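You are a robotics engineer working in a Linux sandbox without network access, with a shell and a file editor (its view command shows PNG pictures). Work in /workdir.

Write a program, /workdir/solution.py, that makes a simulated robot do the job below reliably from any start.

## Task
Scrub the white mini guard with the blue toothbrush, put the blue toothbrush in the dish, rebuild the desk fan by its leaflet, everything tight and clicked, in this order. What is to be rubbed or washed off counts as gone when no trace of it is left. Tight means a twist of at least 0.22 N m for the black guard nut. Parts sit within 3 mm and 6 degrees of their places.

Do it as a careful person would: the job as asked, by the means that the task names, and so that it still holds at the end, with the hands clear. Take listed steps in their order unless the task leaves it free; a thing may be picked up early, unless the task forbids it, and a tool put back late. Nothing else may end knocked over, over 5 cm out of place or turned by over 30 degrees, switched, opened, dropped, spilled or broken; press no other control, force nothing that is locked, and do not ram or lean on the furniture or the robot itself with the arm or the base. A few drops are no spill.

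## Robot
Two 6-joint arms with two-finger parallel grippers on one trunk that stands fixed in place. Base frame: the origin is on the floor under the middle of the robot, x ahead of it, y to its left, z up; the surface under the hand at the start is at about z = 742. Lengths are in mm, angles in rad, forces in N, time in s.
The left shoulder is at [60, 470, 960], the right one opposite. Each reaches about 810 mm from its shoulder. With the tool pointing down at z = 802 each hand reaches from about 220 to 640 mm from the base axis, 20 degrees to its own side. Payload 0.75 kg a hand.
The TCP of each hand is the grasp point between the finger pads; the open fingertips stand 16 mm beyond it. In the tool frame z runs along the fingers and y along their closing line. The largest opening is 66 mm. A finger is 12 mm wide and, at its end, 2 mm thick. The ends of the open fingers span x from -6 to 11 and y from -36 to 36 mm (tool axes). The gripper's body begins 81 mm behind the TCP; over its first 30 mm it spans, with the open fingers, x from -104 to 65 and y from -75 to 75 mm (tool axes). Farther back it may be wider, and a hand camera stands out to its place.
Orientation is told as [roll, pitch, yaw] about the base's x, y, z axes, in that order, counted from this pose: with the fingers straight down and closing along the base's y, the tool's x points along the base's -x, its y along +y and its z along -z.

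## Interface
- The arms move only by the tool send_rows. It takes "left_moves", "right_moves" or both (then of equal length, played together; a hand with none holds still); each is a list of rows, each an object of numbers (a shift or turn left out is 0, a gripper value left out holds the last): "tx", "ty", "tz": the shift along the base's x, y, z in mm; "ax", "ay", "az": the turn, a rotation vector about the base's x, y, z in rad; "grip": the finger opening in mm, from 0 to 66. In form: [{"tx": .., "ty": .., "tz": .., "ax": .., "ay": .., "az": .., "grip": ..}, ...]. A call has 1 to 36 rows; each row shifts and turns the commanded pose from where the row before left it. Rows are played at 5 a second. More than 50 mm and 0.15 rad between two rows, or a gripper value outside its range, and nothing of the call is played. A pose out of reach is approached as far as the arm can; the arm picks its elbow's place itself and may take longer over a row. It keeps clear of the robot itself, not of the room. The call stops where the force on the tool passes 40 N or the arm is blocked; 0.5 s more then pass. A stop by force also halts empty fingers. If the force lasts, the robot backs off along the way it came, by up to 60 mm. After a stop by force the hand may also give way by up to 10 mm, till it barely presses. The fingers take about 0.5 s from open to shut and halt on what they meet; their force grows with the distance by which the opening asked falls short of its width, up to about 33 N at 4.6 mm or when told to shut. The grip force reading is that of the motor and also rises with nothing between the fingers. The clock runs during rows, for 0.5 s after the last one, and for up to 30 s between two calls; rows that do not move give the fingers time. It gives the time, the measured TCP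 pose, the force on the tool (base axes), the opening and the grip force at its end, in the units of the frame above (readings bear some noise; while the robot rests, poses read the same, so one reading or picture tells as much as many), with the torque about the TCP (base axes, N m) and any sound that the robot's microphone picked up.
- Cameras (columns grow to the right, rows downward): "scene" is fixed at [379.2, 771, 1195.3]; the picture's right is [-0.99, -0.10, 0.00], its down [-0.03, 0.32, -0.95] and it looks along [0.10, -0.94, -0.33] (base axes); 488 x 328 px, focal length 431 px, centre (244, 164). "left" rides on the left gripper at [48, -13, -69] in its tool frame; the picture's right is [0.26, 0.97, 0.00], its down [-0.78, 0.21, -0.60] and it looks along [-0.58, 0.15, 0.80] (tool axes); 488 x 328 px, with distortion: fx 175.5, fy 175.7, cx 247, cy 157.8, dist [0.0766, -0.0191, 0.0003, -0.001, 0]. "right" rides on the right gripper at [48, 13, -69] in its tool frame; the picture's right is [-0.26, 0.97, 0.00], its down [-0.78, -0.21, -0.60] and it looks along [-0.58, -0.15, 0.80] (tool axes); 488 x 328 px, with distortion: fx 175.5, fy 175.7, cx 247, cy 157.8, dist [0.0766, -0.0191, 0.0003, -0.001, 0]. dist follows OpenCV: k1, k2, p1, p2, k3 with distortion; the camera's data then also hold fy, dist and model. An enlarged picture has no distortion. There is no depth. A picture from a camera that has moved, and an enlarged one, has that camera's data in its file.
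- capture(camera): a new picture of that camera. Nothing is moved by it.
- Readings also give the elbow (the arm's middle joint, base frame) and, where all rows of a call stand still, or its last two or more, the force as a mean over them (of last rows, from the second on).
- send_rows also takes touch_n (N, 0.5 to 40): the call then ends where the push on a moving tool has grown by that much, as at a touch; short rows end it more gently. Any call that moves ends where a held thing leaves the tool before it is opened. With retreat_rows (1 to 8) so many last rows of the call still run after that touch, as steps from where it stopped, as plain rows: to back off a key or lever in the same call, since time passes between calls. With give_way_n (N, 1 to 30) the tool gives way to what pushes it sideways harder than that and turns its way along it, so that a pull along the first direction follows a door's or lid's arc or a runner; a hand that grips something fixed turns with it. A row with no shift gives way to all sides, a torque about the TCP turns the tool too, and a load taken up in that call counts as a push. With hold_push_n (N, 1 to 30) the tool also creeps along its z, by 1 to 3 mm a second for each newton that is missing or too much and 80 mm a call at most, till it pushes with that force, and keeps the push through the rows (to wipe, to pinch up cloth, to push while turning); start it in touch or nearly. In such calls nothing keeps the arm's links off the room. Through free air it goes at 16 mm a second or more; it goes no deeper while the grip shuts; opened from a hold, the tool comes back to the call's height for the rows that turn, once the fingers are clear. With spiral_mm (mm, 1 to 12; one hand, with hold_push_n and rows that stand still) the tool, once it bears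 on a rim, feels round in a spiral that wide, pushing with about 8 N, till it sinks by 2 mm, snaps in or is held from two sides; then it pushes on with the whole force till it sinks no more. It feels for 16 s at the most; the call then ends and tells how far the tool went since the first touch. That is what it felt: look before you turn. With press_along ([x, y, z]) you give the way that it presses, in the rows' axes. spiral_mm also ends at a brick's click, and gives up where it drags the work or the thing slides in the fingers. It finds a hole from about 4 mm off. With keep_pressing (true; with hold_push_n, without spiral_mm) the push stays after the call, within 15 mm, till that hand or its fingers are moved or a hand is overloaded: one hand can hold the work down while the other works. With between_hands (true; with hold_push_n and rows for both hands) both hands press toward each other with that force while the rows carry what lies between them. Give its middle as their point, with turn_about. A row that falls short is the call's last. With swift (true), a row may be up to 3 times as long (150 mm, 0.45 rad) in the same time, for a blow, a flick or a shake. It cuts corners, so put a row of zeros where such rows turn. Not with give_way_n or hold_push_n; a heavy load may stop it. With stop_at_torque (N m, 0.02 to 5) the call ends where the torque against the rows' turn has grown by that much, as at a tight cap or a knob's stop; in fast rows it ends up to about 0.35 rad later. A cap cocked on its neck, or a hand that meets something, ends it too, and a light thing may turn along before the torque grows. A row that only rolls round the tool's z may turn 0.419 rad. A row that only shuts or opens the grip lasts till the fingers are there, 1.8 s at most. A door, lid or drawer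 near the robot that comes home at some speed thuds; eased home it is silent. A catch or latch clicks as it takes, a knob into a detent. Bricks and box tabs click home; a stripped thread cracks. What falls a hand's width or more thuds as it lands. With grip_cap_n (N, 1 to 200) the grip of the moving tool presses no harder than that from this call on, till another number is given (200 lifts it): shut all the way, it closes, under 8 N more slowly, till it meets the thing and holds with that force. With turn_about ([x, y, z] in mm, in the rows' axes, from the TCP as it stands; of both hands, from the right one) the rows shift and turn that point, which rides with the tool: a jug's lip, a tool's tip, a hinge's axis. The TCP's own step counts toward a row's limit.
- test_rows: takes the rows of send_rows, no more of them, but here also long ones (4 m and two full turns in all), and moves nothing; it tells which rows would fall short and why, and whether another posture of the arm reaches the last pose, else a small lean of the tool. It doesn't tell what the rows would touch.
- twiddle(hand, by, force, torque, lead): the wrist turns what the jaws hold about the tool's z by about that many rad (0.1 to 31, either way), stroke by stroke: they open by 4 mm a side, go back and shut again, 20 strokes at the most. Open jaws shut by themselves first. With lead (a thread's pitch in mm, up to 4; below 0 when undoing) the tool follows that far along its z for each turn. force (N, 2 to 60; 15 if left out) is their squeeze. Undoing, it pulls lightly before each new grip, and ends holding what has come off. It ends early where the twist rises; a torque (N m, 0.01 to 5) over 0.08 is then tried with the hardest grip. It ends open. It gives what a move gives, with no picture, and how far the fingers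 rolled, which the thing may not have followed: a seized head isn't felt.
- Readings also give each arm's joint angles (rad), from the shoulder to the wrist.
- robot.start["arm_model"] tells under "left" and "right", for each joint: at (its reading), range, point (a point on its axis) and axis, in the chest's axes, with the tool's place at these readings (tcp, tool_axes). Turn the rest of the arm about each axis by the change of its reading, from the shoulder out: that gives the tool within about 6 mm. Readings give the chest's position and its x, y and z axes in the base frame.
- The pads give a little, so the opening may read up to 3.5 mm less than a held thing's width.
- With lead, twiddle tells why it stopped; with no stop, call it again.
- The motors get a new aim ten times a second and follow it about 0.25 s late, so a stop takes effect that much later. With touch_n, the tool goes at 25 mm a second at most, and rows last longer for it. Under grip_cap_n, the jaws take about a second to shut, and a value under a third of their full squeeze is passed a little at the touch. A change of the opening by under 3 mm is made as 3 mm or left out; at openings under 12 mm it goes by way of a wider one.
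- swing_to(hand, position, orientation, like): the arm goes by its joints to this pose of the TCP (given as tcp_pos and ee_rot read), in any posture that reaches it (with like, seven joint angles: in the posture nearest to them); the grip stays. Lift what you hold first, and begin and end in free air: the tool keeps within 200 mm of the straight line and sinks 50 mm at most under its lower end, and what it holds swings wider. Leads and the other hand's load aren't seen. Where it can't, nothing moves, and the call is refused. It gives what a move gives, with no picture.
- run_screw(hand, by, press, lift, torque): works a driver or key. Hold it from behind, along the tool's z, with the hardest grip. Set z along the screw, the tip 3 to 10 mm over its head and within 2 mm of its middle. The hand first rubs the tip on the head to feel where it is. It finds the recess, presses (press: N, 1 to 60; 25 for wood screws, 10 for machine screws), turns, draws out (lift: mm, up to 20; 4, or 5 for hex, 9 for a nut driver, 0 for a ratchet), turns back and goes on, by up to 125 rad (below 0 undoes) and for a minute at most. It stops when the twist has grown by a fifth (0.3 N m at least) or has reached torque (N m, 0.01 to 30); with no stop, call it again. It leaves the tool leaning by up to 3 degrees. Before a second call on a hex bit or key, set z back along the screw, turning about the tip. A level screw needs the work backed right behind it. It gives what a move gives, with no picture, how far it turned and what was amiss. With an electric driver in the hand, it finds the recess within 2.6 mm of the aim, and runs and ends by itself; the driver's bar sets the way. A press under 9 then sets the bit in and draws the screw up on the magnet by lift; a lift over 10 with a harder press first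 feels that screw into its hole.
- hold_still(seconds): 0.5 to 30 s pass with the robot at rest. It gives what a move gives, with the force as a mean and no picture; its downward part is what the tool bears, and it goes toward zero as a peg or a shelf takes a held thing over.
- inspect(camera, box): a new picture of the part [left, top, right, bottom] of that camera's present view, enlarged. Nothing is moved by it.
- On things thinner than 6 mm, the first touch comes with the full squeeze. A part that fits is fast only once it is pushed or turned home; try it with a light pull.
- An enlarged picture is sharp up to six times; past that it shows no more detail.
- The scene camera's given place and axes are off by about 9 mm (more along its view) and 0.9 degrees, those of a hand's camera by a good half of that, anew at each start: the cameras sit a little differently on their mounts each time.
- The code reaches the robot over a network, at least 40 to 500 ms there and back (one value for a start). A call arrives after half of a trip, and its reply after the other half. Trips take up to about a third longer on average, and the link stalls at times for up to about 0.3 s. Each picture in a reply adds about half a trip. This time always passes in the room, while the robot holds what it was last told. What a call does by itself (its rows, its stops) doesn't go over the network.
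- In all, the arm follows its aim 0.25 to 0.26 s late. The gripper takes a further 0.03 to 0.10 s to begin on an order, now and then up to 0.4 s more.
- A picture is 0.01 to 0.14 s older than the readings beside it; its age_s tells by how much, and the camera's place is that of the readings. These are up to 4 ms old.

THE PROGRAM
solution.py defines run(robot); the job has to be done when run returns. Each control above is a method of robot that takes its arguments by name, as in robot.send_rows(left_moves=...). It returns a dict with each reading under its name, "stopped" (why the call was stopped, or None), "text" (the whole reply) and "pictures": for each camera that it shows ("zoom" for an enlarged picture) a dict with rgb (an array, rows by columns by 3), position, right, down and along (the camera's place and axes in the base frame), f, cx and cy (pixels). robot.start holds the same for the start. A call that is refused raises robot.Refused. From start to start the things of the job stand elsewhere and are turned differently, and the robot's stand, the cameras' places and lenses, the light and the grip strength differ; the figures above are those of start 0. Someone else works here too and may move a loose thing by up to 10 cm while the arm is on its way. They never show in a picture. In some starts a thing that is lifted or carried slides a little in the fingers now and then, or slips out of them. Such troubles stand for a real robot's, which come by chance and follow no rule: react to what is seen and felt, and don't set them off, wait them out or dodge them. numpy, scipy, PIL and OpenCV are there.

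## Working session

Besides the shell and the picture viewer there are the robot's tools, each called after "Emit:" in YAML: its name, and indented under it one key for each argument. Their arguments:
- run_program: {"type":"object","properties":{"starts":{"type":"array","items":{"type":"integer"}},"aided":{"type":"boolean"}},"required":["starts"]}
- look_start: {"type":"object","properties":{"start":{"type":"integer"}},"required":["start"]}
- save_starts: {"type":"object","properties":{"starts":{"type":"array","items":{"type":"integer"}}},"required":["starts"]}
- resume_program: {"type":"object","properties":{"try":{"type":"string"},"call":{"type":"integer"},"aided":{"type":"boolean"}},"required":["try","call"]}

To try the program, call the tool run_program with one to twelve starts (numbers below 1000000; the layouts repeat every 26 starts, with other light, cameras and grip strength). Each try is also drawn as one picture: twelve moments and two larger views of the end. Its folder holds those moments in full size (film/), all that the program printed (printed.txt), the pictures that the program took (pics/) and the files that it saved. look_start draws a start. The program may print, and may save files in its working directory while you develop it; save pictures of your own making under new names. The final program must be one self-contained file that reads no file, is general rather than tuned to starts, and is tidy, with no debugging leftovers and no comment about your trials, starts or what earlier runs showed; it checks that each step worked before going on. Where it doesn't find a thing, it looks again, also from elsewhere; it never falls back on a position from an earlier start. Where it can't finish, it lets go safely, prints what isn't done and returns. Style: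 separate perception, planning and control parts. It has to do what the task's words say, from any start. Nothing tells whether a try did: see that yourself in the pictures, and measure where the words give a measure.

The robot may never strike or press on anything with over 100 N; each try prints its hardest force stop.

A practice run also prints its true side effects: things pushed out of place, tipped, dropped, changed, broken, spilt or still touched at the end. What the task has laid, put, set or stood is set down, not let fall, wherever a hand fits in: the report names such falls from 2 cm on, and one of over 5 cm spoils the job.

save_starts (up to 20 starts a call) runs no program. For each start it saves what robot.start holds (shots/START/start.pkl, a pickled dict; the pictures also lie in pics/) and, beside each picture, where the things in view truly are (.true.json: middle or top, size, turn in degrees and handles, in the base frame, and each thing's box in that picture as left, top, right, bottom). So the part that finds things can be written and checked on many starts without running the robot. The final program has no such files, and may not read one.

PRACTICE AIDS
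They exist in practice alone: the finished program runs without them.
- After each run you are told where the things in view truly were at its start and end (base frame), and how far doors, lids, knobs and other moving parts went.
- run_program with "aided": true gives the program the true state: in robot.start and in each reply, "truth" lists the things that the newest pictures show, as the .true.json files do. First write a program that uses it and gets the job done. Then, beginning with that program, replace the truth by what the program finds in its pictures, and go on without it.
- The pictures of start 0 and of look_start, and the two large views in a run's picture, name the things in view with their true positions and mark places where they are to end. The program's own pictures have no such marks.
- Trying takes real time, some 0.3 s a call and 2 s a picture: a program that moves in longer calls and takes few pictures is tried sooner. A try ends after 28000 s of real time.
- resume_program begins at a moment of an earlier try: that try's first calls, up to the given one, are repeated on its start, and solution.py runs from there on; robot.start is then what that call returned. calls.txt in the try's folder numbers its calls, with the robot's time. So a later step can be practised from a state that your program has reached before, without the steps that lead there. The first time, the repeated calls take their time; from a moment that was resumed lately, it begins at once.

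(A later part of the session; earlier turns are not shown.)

View /workdir/v/a.png

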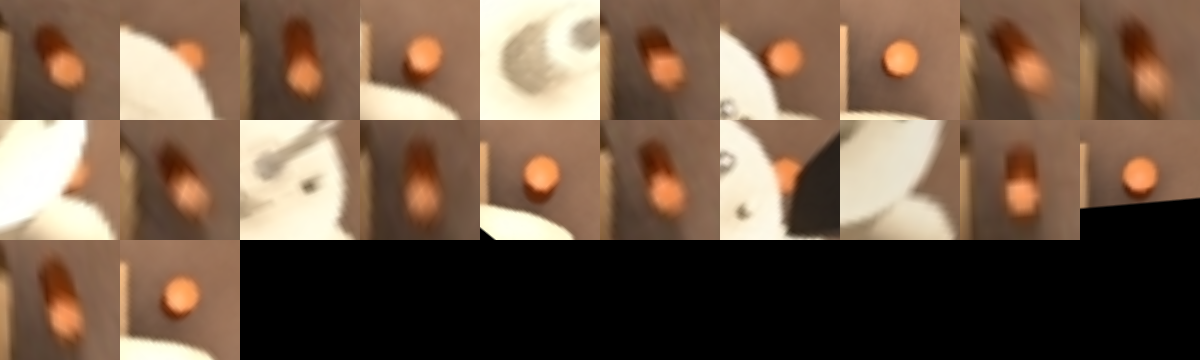

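```bash
cd /workdir && wc -l src/*.py && cat build.sh
```

```text
   16 src/00_head.py
  183 src/10_geometry.py
   40 src/12_solids.py
  222 src/20_views.py
  156 src/30_fit.py
   70 src/32_find.py
  120 src/35_parts.py
   91 src/38_bench.py
  255 src/50_plan.py
  222 src/60_arm.py
  270 src/70_hands.py
  311 src/80_job.py
 1956 total
#!/bin/bash
# ./build.sh final | ./build.sh [install args, e.g. "resume=('027_start14','impeller'),stop='teal'"]
cd /workdir
if [ "$1" = final ]; then cat src/*.py | grep -v '#DEV$' > solution.py; else
(echo "import os;os.environ['OMP_NUM_THREADS']=os.environ['OPENBLAS_NUM_THREADS']='1'"; cat src/*.py; echo "import sys;sys.path.insert(0,'/workdir/dev');import spy;spy.install(globals(),$1)") > solution.py; fi
python3 -m py_compile solution.py
```

```bash
cd /workdir && cat src/00_head.py src/10_geometry.py src/12_solids.py src/20_views.py src/30_fit.py
```

```text
"""Scrub the white guard, put the toothbrush in the dish and rebuild the desk fan."""

import collections
import dataclasses
import functools
import itertools
import math

import cv2
import numpy as np
from scipy import ndimage, sparse
from scipy.sparse.csgraph import connected_components
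from scipy.spatial import ConvexHull
from scipy.spatial.transform import Rotation


# ======================================================================
# Geometry and arm kinematics
# ======================================================================

UP = np.array([0.0, 0.0, 1.0])
TOOL_DOWN = np.diag([-1.0, 1.0, -1.0])
SIDES = ("left", "right")
TABLE_Z = 742.0
BOTH = (1, -1)


def rot_y(a):
    c, s = math.cos(a), math.sin(a)
    return np.array([[c, 0, s], [0, 1, 0], [-s, 0, c]])


def rot_z(a):
    c, s = math.cos(a), math.sin(a)
    return np.array([[c, -s, 0], [s, c, 0], [0, 0, 1]])


def rot(vector):
    return cv2.Rodrigues(np.array(vector, float))[0]


def rotvec(R):
    return Rotation.from_matrix(R).as_rotvec()


def pose(R=None, p=(0, 0, 0)):
    T = np.eye(4)
    if R is not None:
        T[:3, :3] = R
    T[:3, 3] = p
    return T


def inverse(T):
    return pose(T[:3, :3].T, -T[:3, :3].T @ T[:3, 3])


def apply(T, points):
    return np.asarray(points, float) @ T[:3, :3].T + T[:3, 3]


def shifted(T, shift):
    return pose(T[:3, :3], T[:3, 3] + shift)


def nudged(T, twist):
    """T shifted by twist[:3] and turned about its own origin by twist[3:], in base axes."""
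    return pose(rot(twist[3:]) @ T[:3, :3], T[:3, 3] + twist[:3])


def difference(A, B):
    """The twist that takes B to A."""
    return np.concatenate([A[:3, 3] - B[:3, 3], rotvec(A[:3, :3] @ B[:3, :3].T)])


def norm(v):
    return np.linalg.norm(v, axis=-1)


def unit(v):
    v = np.asarray(v, float)
    return v / np.maximum(np.linalg.norm(v, axis=-1, keepdims=True), 1e-9)


def wrap(angle, period=2 * math.pi):
    return (angle + period / 2) % period - period / 2


def heading(angle):
    return np.array([math.cos(angle), math.sin(angle), 0.0])


def spokes(count):
    return np.array([heading(2 * math.pi * (i + 0.5) / count) for i in range(count)])


def bearing(v):
    return math.atan2(v[1], v[0])


def yaw_of(T):
    return bearing(T[:3, 0])


def tilt_of(T):
    return math.acos(np.clip(T[2, 2], -1, 1))


def upright(p, yaw=0.0):
    return pose(rot_z(yaw), p)


def tool_rotation(yaw, lean=0.0):
    """Fingers closing level and across `yaw`, their tips leaning that way by `lean`."""
    return rot_z(yaw) @ rot_y(-lean) @ TOOL_DOWN


def pinch(point, lean, yaw=0.0, depth=0.0):
    """The tool pose whose fingertips reach `depth` beyond the point."""
    return pose(tool_rotation(yaw, lean), point) @ pose(p=[-2.5, 0, depth - 16])


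PAD = pose(p=[2.5, 0, 10])


def backed(T, distance):
    """A tool pose drawn back along its fingers."""
    return shifted(T, -distance * T[:3, 2])


def raised(T, height):
    return shifted(T, height * UP)


def between(A, B, step, turn_step):
    """Evenly spaced poses from just after A to B."""
    d = difference(B, A)
    n = max(1, math.ceil(norm(d[:3]) / step), math.ceil(norm(d[3:]) / turn_step))
    return [nudged(A, d * (i + 1) / n) for i in range(n)]


class Kinematics:
    """One arm: its nominal chain, and the joint and camera errors that calibration finds."""

    UPPER_ARM, ELBOW_SET, FOREARM, HAND = 305.85, 0.19595, 300.0, 199.8
    LOW = np.array([-3.05, -1.81, 0.04, -3.0, 0.2, -3.0])
    HIGH = np.array([3.05, 1.22, 3.05, 3.0, 2.15, 3.0])
    CAMERA_MOUNT = {"left": ([-0.5437, -0.4182, 1.2640], [47.7, -12.7, -68.7]),
                    "right": ([-0.4483, -0.5823, 1.7591], [47.7, 12.7, -68.7])}

    def __init__(self, side):
        self.sign = 1 if side == "right" else -1
        self.shoulder = np.array([60.0, -470.0 * self.sign, 960.0])
        turn, place = self.CAMERA_MOUNT[side]
        self.nominal_mount = pose(rot(turn), place)
        self.joint_error = np.zeros(6)
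        self.mount_error = np.zeros(6)

    @property
    def mount(self):
        return nudged(self.nominal_mount, self.mount_error)

    def chain(self, q):
        """The tool pose, and a point on and the direction of each joint axis."""
        s = self.sign
        waist = rot_z(s * q[0])
        elbow = self.shoulder + waist @ rot_y(q[1] + self.ELBOW_SET)[:, 2] * self.UPPER_ARM
        forearm = waist @ rot_y(q[1] + q[2])
        wrist = elbow + forearm[:, 2] * self.FOREARM
        rolled = forearm @ rot_z(s * q[3])
        tool = rolled @ rot_y(q[4]) @ rot_z(s * q[5])
        points = np.array([self.shoulder, self.shoulder, elbow, wrist, wrist, wrist])
        axes = np.array([s * UP, waist[:, 1], waist[:, 1], s * forearm[:, 2], rolled[:, 1], s * tool[:, 2]])
        return pose(tool, wrist + tool[:, 2] * self.HAND), points, axes

    def forward(self, q):
        return self.chain(q)[0]

    def jacobian(self, q, point=None):
        tool, points, axes = self.chain(q)
        point = tool[:3, 3] if point is None else point
        return np.vstack([np.cross(axes, point - points).T, axes.T])

    def wrist(self, T):
        """The wrist's place at this tool pose, from the shoulder."""
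        return T[:3, 3] - T[:3, 2] * self.HAND - self.shoulder

    def joints(self, T):
        """Joint angles for a tool pose; out of reach, those of the stretched arm."""
        s, a, b = self.sign, self.UPPER_ARM, self.FOREARM
        w = self.wrist(T)
        bend = math.acos(max(-1.0, min(1.0, (w @ w - a * a - b * b) / (2 * a * b))))
        lift = math.atan2(math.hypot(w[0], w[1]), w[2]) - math.atan2(b * math.sin(bend), a + b * math.cos(bend))
        M = (rot_z(bearing(w)) @ rot_y(lift + bend)).T @ T[:3, :3]
        return np.array([s * bearing(w), lift - self.ELBOW_SET, bend + self.ELBOW_SET,
                         s * math.atan2(M[1, 2], M[0, 2]), math.acos(max(-1.0, min(1.0, M[2, 2]))),
                         s * math.atan2(M[2, 1], -M[2, 0])])


def solid(bottom, top, x=0.0, y=0.0, half=(0, 0), r=0.0, hole=-1e6):
    """An upright prism: a rectangle of these half sizes grown by r, hollow out to `hole`."""
    return [x, y, 0.0, *half, hole, r, bottom, top]


def block(xs, ys, top):
    return solid(-50, top, sum(xs) / 2, sum(ys) / 2, ((xs[1] - xs[0]) / 2, (ys[1] - ys[0]) / 2))


def placed(solids, T):
    """Upright prisms that hold these solids once they are moved by T."""
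    out = np.array(solids, float)
    half_height, slant = (out[:, 8] - out[:, 7]) / 2, norm(T[2, :2])
    middle = apply(T, np.column_stack([out[:, :2], out[:, 7] + half_height]))
    rise = abs(T[2, 2]) * half_height + out[:, 3:5] @ np.abs(T[2, :2]) + slant * out[:, 6]
    out[:, :2], out[:, 2], out[:, 7], out[:, 8] = middle[:, :2], yaw_of(T), middle[:, 2] - rise, middle[:, 2] + rise
    return out


def outline(solids):
    """Points round the top and bottom of each solid."""
    points = []
    for x, y, _, half_x, half_y, _, r, bottom, top in solids:
        out = spokes(4 * math.ceil(0.8 + r / 16))
        points += [np.sign(out) * [half_x, half_y, 0] + r * out + [x, y, z] for z in (bottom, top)]
    return np.vstack(points)


def gaps(points, solids):
    """For each solid, its distance from the nearest of the points; negative if one is inside."""
    x, y, yaw, half_x, half_y, hole, r, bottom, top = solids.T
    dx, dy, z = points[:, :1] - x, points[:, 1:2] - y, points[:, 2:]

    def corner(a, b):
        return np.where((a > 0) & (b > 0), np.sqrt(a * a + b * b), np.maximum(a, b))

    core = corner(np.abs(dx * np.cos(yaw) + dy * np.sin(yaw)) - half_x, np.abs(dy * np.cos(yaw) - dx * np.sin(yaw)) - half_y)
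    return corner(np.maximum(core - r, hole - core), np.maximum(bottom - z, z - top)).min(0)


# ======================================================================
# Perception: pictures and self-calibration
# ======================================================================

class Lens:
    """Maps between rays in a camera's frame and pixel indices."""

    def __init__(self, picture):
        self.focal = np.array([picture["f"], picture.get("fy", picture["f"])], float)
        self.centre = np.array([picture["cx"], picture["cy"]], float) - 0.5
        self.dist = np.array(picture["dist"], float) if picture.get("dist") is not None else None
        self.size = np.array(picture["rgb"].shape[1::-1])

    def project(self, v):
        n = v[..., :2] / np.maximum(v[..., 2:], 1e-3)
        if self.dist is not None:
            k1, k2, p1, p2, _ = self.dist
            x, y = np.clip(n[..., 0], -3, 3), np.clip(n[..., 1], -3, 3)
            r2 = np.minimum(x * x + y * y, 3.5)
            n = n * (1 + k1 * r2 + k2 * r2 * r2)[..., None] + np.stack(
                [2 * p1 * x * y + p2 * (r2 + 2 * x * x), p1 * (r2 + 2 * y * y) + 2 * p2 * x * y], -1)
        return n * self.focal + self.centre

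    def rays(self, pixels):
        n = (np.asarray(pixels, float).reshape(-1, 2) - self.centre) / self.focal
        if self.dist is not None and len(n):
            n = cv2.undistortPointsIter(n[:, None], np.eye(3), self.dist, None, None, (3, 50, 1e-9))[:, 0]
        return np.column_stack([n, np.ones(len(n))])


def finger_planes():
    """The faces of a hull round one finger, its pad lying in the tool's plane y = 0."""
    sections = [(17, -5, 9, 4), (0, -10, 14, 12), (-44, -28, 28, 26), (-62, -28, 28, 30)]
    return ConvexHull([(x, y, z) for z, back, front, thick in sections
                       for x in (back, front) for y in (-0.5, thick)]).equations


FINGER_PLANES = finger_planes()


class View:
    """A hand camera's picture, placed by the calibrated kinematics of its arm."""

    def __init__(self, picture, kin, opening):
        self.rgb = np.ascontiguousarray(picture["rgb"], np.uint8)
        self.lens = Lens(picture)
        self.kin = kin
        self.opening = opening
        u, _, vt = np.linalg.svd(np.array([picture["right"], picture["down"], picture["along"]], float).T)
        self.read_joints = kin.joints(pose(u @ vt, picture["position"]) @ inverse(kin.nominal_mount))
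        self.place()

    def place(self, reading_noise=0.0):
        self.joints = self.read_joints + self.kin.joint_error + reading_noise
        self.tool = self.kin.forward(self.joints)
        self.camera = self.tool @ self.kin.mount
        self.eye = self.camera[:3, 3]

    def to_camera(self, points):
        return (np.asarray(points, float) - self.eye) @ self.camera[:3, :3]

    def project(self, points):
        return self.lens.project(self.to_camera(points))

    def directions(self, pixels):
        return unit(self.lens.rays(pixels) @ self.camera[:3, :3].T)

    def on_level(self, pixels, z):
        """Where the rays through these pixels meet the height z."""
        d = self.directions(pixels)
        return self.eye + d * ((z - self.eye[2]) / np.minimum(d[:, 2:], -1e-3))

    def behind_fingers(self, points):
        """Which of these points the hand's own fingers hide."""
        eye, ends = self.kin.mount[:3, 3], apply(inverse(self.tool), points)
        hidden = np.zeros(ends.shape[:-1], bool)
        for sign in (1, -1):
            normals = FINGER_PLANES[:, :3] * [1, sign, 1]
            outside = normals @ eye + FINGER_PLANES[:, 3] - FINGER_PLANES[:, 1] * self.opening / 2
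            rate = (ends - eye) @ normals.T
            crossing = -outside / np.where(np.abs(rate) < 1e-9, 1e-9, rate)
            hidden |= np.where(rate < 0, crossing, 0).max(-1) < np.where(rate >= 0, crossing, 1).min(-1)
        return hidden

    def clear(self):
        """Mask of the pixels that show something other than the fingers."""
        width, height = self.lens.size
        pixels = np.stack(np.meshgrid(np.linspace(0, width - 1, width // 4), np.linspace(0, height - 1, height // 4)), -1)
        hidden = self.behind_fingers(self.eye + 500 * self.directions(pixels)).reshape(pixels.shape[:2])
        return 1 - cv2.resize(cv2.dilate(hidden.astype(np.uint8), np.ones((3, 3))), (int(width), int(height)),
                              interpolation=cv2.INTER_NEAREST)

    def log_colour(self):
        return np.log(self.rgb.astype(np.float32) + 10)

    def in_picture(self, points):
        local = self.to_camera(points)
        pixels = self.lens.project(local)
        return (local[..., 2] > 10) & (pixels > 2).all(-1) & (pixels < self.lens.size - 3).all(-1)

    def sample(self, image, points):
        """The image's values where a two-dimensional array of points is seen."""
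        pixels = np.clip(self.project(points), -9, 9999).astype(np.float32)
        return cv2.remap(image, pixels[..., 0], pixels[..., 1], cv2.INTER_LINEAR, borderMode=cv2.BORDER_REPLICATE)

    def shows(self, points):
        return self.in_picture(points) & (self.sample(self.clear, points) > 0)


def view_features(view):
    grey = cv2.cvtColor(view.rgb, cv2.COLOR_RGB2GRAY)
    sift = cv2.SIFT_create(900, contrastThreshold=0.015, enable_precise_upscale=True)
    keys, descriptors = sift.detectAndCompute(grey, view.clear)
    if len(keys) < 2:
        return np.zeros((0, 3)), np.zeros((0, 128), np.float32)
    return view.lens.rays([k.pt for k in keys]), np.sqrt(descriptors / descriptors.sum(1, keepdims=True))


def match_features(first, second):
    """Index pairs of the features that two views share."""
    if min(len(first[0]), len(second[0])) < 20:
        return []
    likeness = first[1] @ second[1].T
    rows = np.arange(len(likeness))
    best = likeness.argmax(1)
    mutual = likeness.argmax(0)[best] == rows
    nearest = 1 - likeness[rows, best]
    likeness[rows, best] = 0
    a = np.flatnonzero(mutual & (nearest < 0.55 * (1 - likeness.max(1))))
    if len(a) < 18:
        return []
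    _, fits = cv2.findEssentialMat(first[0][a, :2], second[0][best[a], :2], np.eye(3), cv2.RANSAC, 0.99, 0.004, 300)
    if fits is None or fits.sum() < 15:
        return []
    return [(i, best[i]) for i in a[fits[:, 0] > 0]]


def feature_tracks(views):
    """Scene points seen in several views: first guesses, and (view, point, x, y) for each sighting."""
    features = [view_features(v) for v in views]
    first = np.cumsum([0] + [len(f[0]) for f in features])
    links = np.array([(first[i] + a, first[j] + b) for i in range(len(views)) for j in range(i)
                      for a, b in match_features(features[i], features[j])]).reshape(-1, 2)
    graph = sparse.coo_matrix((np.ones(len(links)), links.T), shape=(first[-1], first[-1]))
    labels = connected_components(graph, directed=False)[1]
    rays = np.vstack([f[0] for f in features])
    owner = np.repeat(np.arange(len(views)), np.diff(first))
    points, sightings = [], []
    for label in np.flatnonzero(np.bincount(labels) >= 3):
        members = np.flatnonzero(labels == label)
        if len(set(owner[members])) < max(3, len(members) - 1):
            continue
        eyes = np.array([views[i].eye for i in owner[members]])
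        along = unit([views[owner[m]].camera[:3, :3] @ rays[m] for m in members])
        across = np.eye(3) - along[:, :, None] * along[:, None, :]
        if np.linalg.eigvalsh(across.sum(0))[0] < 0.02:
            continue
        point = np.linalg.solve(across.sum(0), np.einsum("nij,nj->i", across, eyes))
        if (unit(point - eyes) * along).sum(1).min() > math.cos(0.2):
            sightings += [(owner[m], len(points), *rays[m, :2]) for m in members]
            points.append(point)
    return np.array(points), np.array(sightings)


JOINT_ERROR_SPREAD = [0.02, 0.01, 0.02, 0.06, 0.04, 0.06]
MOUNT_ERROR_SPREAD = [5.0, 5.0, 5.0, 0.008, 0.008, 0.008]
READING_NOISE = 0.0005


def calibrate(views, arms):
    """Bundle adjustment of both arms' joint offsets and camera mounts.

    Returns the standard deviation, in mm, that is left in the cameras' places on the hands.
    """
    points, sightings = feature_tracks(views)
    if len(points) < 50:
        return math.inf
    vi, pi, seen = sightings[:, 0].astype(int), sightings[:, 1].astype(int), sightings[:, 2:]
    n, shared = len(views), 12 * len(arms)
    noise = np.zeros((n, 6))
    prior = 1 / np.array((JOINT_ERROR_SPREAD + MOUNT_ERROR_SPREAD) * len(arms) + [READING_NOISE] * 6 * n) ** 2
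    focal = np.array([v.lens.focal[0] for v in views])[vi]
    rows = np.arange(len(vi) + 1)
    for iteration in range(22):
        chain = np.zeros((n, 6, len(prior)))
        for i, view in enumerate(views):
            k = 12 * arms.index(view.kin)
            moves = view.kin.jacobian(view.joints, view.eye)
            chain[i, :, k:k + 6] = chain[i, :, shared + 6 * i:shared + 6 * i + 6] = moves
            chain[i, :3, k + 6:k + 9] = chain[i, 3:, k + 9:k + 12] = view.tool[:3, :3]
        chain = chain.reshape(6 * n, -1)
        cameras = np.array([v.camera for v in views])[vi]
        reach = points[pi] - cameras[:, :3, 3]
        local = np.einsum("nji,nj->ni", cameras[:, :3, :3], reach)
        depth = np.maximum(local[:, 2:], 20.0)
        miss = (local[:, :2] / depth - seen) * focal[:, None]
        weight = 1 / np.sqrt(1 + (norm(miss) / max(0.4, 15 * 0.7 ** iteration)) ** 2) / 0.25
        slope = np.concatenate([np.tile(np.eye(2), (len(vi), 1, 1)), -(local[:, :2] / depth)[:, :, None]], 2)
        by_point = slope @ cameras[:, :3, :3].transpose(0, 2, 1) * (focal * weight / depth[:, 0])[:, None, None]
        by_camera = np.concatenate([-by_point, np.cross(by_point, reach[:, None, :])], 2)
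        A = sparse.bsr_matrix((by_camera, vi, rows), shape=(2 * len(vi), 6 * n))
        B = sparse.bsr_matrix((by_point, pi, rows), shape=(2 * len(vi), 3 * len(points)))
        blocks = np.tile(1e-5 * np.eye(3), (len(points), 1, 1))
        np.add.at(blocks, pi, by_point.transpose(0, 2, 1) @ by_point)
        spread = sparse.bsr_matrix((np.linalg.inv(blocks), rows[:len(points)], rows[:len(points) + 1]))
        r = (miss * weight[:, None]).ravel()
        coupling = A.T @ B
        H = chain.T @ (A.T @ A - coupling @ spread @ coupling.T).toarray() @ chain + np.diag(prior)
        now = np.concatenate([np.r_[a.joint_error, a.mount_error] for a in arms] + [noise.ravel()])
        step = -np.linalg.solve(H, chain.T @ (A.T @ r - coupling @ (spread @ (B.T @ r))) + prior * now)
        points -= (spread @ (B.T @ r + coupling.T @ (chain @ step))).reshape(-1, 3)
        noise += step[shared:].reshape(n, 6)
        for arm, change in zip(arms, step[:shared].reshape(-1, 2, 6)):
            arm.joint_error = arm.joint_error + change[0]
            arm.mount_error = arm.mount_error + change[1]
        for view, jitter in zip(views, noise):
            view.place(jitter)
    return float(np.sqrt(np.diag(np.linalg.inv(H))[:shared].reshape(-1, 12)[:, 6:9].max()))


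# ======================================================================
# Perception: fitting a part's edges to pictures
# ======================================================================

# A tone is a mix of log red, green and blue that is higher inside an edge than outside it.
LIGHT = np.array([1, 1, 1]) / 3
DARK = -LIGHT
BLACK = np.array([-1.3, -0.2, 0.8])
GREY = np.array([-1.0, 0.0, 1.0])
RED = np.array([1.0, -1.0, 0.0])
ORANGE = np.array([1.2, -0.3, -0.8])
YELLOW = np.array([0.3, 0.7, -0.9])
TEAL = np.array([-1.0, 0.8, 0.3])
BLUE = np.array([-0.8, 0.0, 1.0])

NEAR, FAR = 1, -1


def edge_rows(tone, points, along, outward=(0, 0, 0), radius=0.0, side=0):
    """Samples of an edge that is sharp, or rounded about the points by a radius."""
    rows = np.zeros((len(points), 15))
    rows[:, 0:3], rows[:, 3:6], rows[:, 6:9], rows[:, 9:12] = points, along, outward, tone
    rows[:, 12], rows[:, 13] = radius, side
    return rows


def both_outlines(rows):
    return np.vstack([rows + np.eye(15)[14] * flank for flank in (100, -100)])


def ring(tone, r, z, count=36, x=0.0, y=0.0, side=0, wire=0.0):
    """A level circle; with a side, only its half that is NEAR to or FAR from the camera."""
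    out = spokes(count)
    rows = edge_rows(tone, r * out + [x, y, z], np.cross(UP, out), 0 * out if wire else out, wire, side)
    return both_outlines(rows) if wire else rows


def spaced(a, b, count):
    return np.linspace(a, b, 2 * count + 1)[1::2]


def rod(tone, a, b, radius, count=6):
    return both_outlines(edge_rows(tone, spaced(a, b, count), unit(np.subtract(b, a)), radius=radius))


def flanks(tone, xs, half_width, z):
    """The two sides of a strip that lies along x."""
    return np.vstack([edge_rows(tone, spaced(*[(x, s * half_width, z) for x in xs], 5), (1, 0, 0), (0, s, 0)) for s in BOTH])


def spine(tone, sections, spacing):
    """The outline of a long body, from its oval sections (x, z, half width, half height)."""
    rows = []
    for a, b in itertools.pairwise(np.array(sections)):
        x, z, wide, high = spaced(a, b, max(2, round((b[0] - a[0]) / spacing))).T
        along = unit([b[0] - a[0], 0, b[1] - a[1]])
        rows.append(edge_rows(tone, np.column_stack([x, 0 * x, z]), along, np.outer(np.sqrt(wide ** 2 - high ** 2), [0, 1, 0]), high))
    return both_outlines(np.vstack(rows))


def drum(tone, r, bottom, top, count=36):
    return np.vstack([ring(tone, r, top, count, side=FAR), ring(tone, r, bottom, count, side=NEAR),
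                      rod(tone, (0, 0, bottom), (0, 0, top), r, count // 8)])


class Profiles:
    """How strongly the tone falls at each distance across each visible edge sample."""

    STEPS = np.linspace(-1, 1, 61)

    def __init__(self, edges, T, views, reach):
        self.offsets = self.STEPS * reach
        found = [self.of_view(edges, T, view) for view in views]
        self.points, self.normals, self.fall, self.pixel, self.rows = (np.concatenate(c) for c in zip(*found))
        self.moves = np.hstack([self.normals, np.cross(self.points - T[:3, 3], self.normals)])

    def of_view(self, edges, T, view):
        points, along, outward = apply(T, edges[:, :3]), edges[:, 3:6] @ T[:3, :3].T, edges[:, 6:9] @ T[:3, :3].T
        sight = unit(points - view.eye)
        normals = unit(np.cross(along, sight))
        bulge = (normals * outward).sum(1)
        normals *= np.sign(edges[:, 14] + bulge)[:, None]
        points = points + normals * (np.hypot(edges[:, 12], bulge) * (edges[:, 12] > 0))[:, None]
        facing = edges[:, 13] * (outward * sight).sum(1) * np.sign(sight @ T[:3, 2]) >= 0
        rows = np.flatnonzero(facing & view.in_picture(points) & ~view.behind_fingers(points))
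        points, normals = points[rows], normals[rows]
        pixel = view.to_camera(points)[:, 2] / view.lens.focal[0]
        if not len(rows):
            return points, normals, np.zeros((0, len(self.offsets))), pixel, rows
        step = self.offsets[1] - self.offsets[0]
        blur = max(step, 0.8 * np.median(pixel))
        lines = points[:, None] + self.offsets[:, None] * normals[:, None]
        colours = sum(view.sample(view.log_colour, lines + k * blur * along[rows, None]) for k in (-1, 0, 1)) / 3
        tones = np.einsum("nsc,nc->ns", colours, edges[rows, 9:12])
        fall = -3 * blur / step * ndimage.gaussian_filter1d(tones, blur / step, order=1, mode="nearest")
        return points, normals, np.maximum(fall, 0), pixel, rows

    def best_shift(self, twists):
        """The twist, of those given, that puts most of the edges on a fall of their tone."""
        index = np.rint((twists @ self.moves.T - self.offsets[0]) / (self.offsets[1] - self.offsets[0]))
        worth = np.pad(self.fall / (self.fall + 0.3), ((0, 0), (1, 1)))
        index = np.clip(index.astype(int) + 1, 0, worth.shape[1] - 1)
        return twists[worth[np.arange(len(worth)), index].sum(1).argmax()]

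    def peaks(self, window):
        """Offset and strength of the strongest fall near each sample."""
        fall, rows = self.fall, np.arange(len(self.fall))
        crest = (fall[:, 1:-1] >= fall[:, :-2]) & (fall[:, 1:-1] > fall[:, 2:])
        k = 1 + (crest * fall[:, 1:-1] * np.exp(-0.5 * (self.offsets[1:-1] / window[:, None]) ** 2)).argmax(1)
        a, b, c = fall[rows, k - 1], fall[rows, k], fall[rows, k + 1]
        fraction = np.clip(0.5 * (a - c) / np.minimum(a - 2 * b + c, -1e-9), -1, 1)
        return self.offsets[k] + fraction * (self.offsets[1] - self.offsets[0]), b * crest[rows, k - 1]


Fit = collections.namedtuple("Fit", "pose share")


def fit_edges(edges, guess, views, freedom, reach=8.0):
    """The pose near the guess at which the edges match the pictures, and the share of them that do.

    The rows of `freedom` are the twists by which the guess may well be off.
    """
    T, profiles = guess, Profiles(edges, guess, views, 1.3 * reach)
    if len(profiles.rows) < 12:
        return Fit(guess, 0.0)
    effect = np.abs(freedom @ profiles.moves.T).max(1)
    ways = [i for i in np.argsort(-effect)[:3] if effect[i] > 1.5]
    if ways:
        steps = [np.linspace(-1, 1, 17) * min(2.5, reach / effect[i]) for i in ways]
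        T = nudged(T, profiles.best_shift(np.array(list(itertools.product(*steps))) @ freedom[ways]))
    firmness = np.linalg.inv(freedom.T @ freedom)
    for window in (2.5, 2.0, 1.5, 1.0, 0.7, 0.5, 0.4):
        profiles = Profiles(edges, T, views, 2.5 * window + 4 * np.median(profiles.pixel))
        if len(profiles.rows) < 12:
            return Fit(guess, 0.0)
        slack = window + profiles.pixel
        offsets, strength = profiles.peaks(slack)
        weight = np.minimum(strength / 0.2, 1) ** 2 / (1 + (2 * offsets / slack) ** 2) ** 2 / (0.3 + 0.5 * profiles.pixel) ** 2
        J = profiles.moves
        T = nudged(T, np.linalg.solve(J.T * weight @ J + firmness, J.T * weight @ offsets - firmness @ difference(T, guess)))
    on_edge = (np.abs(offsets) < 0.5 + 0.7 * profiles.pixel) & (strength > 0.08)
    lever = np.abs(J[:, 3:] @ T[:3, 2])
    return Fit(T, float(min(on_edge.mean(), (lever @ on_edge + 60) / (lever.sum() + 60) + 0.1)))


def leeway(shift, height, tilt, turn):
    return np.diag([shift, shift, height, tilt, tilt, turn])


def play_in_fingers(tool, origin):
    """The twists by which a held part, with its origin here, may have slid or pivoted."""
    axes, lever = tool[:3, :3].T, origin - (tool @ PAD)[:3, 3]
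    twists = np.block([[axes, np.zeros((3, 3))], [np.cross(axes, lever), axes]])
    return twists * np.array([2.5, 0.8, 2.0, 0.03, 0.06, 0.03])[:, None]
```

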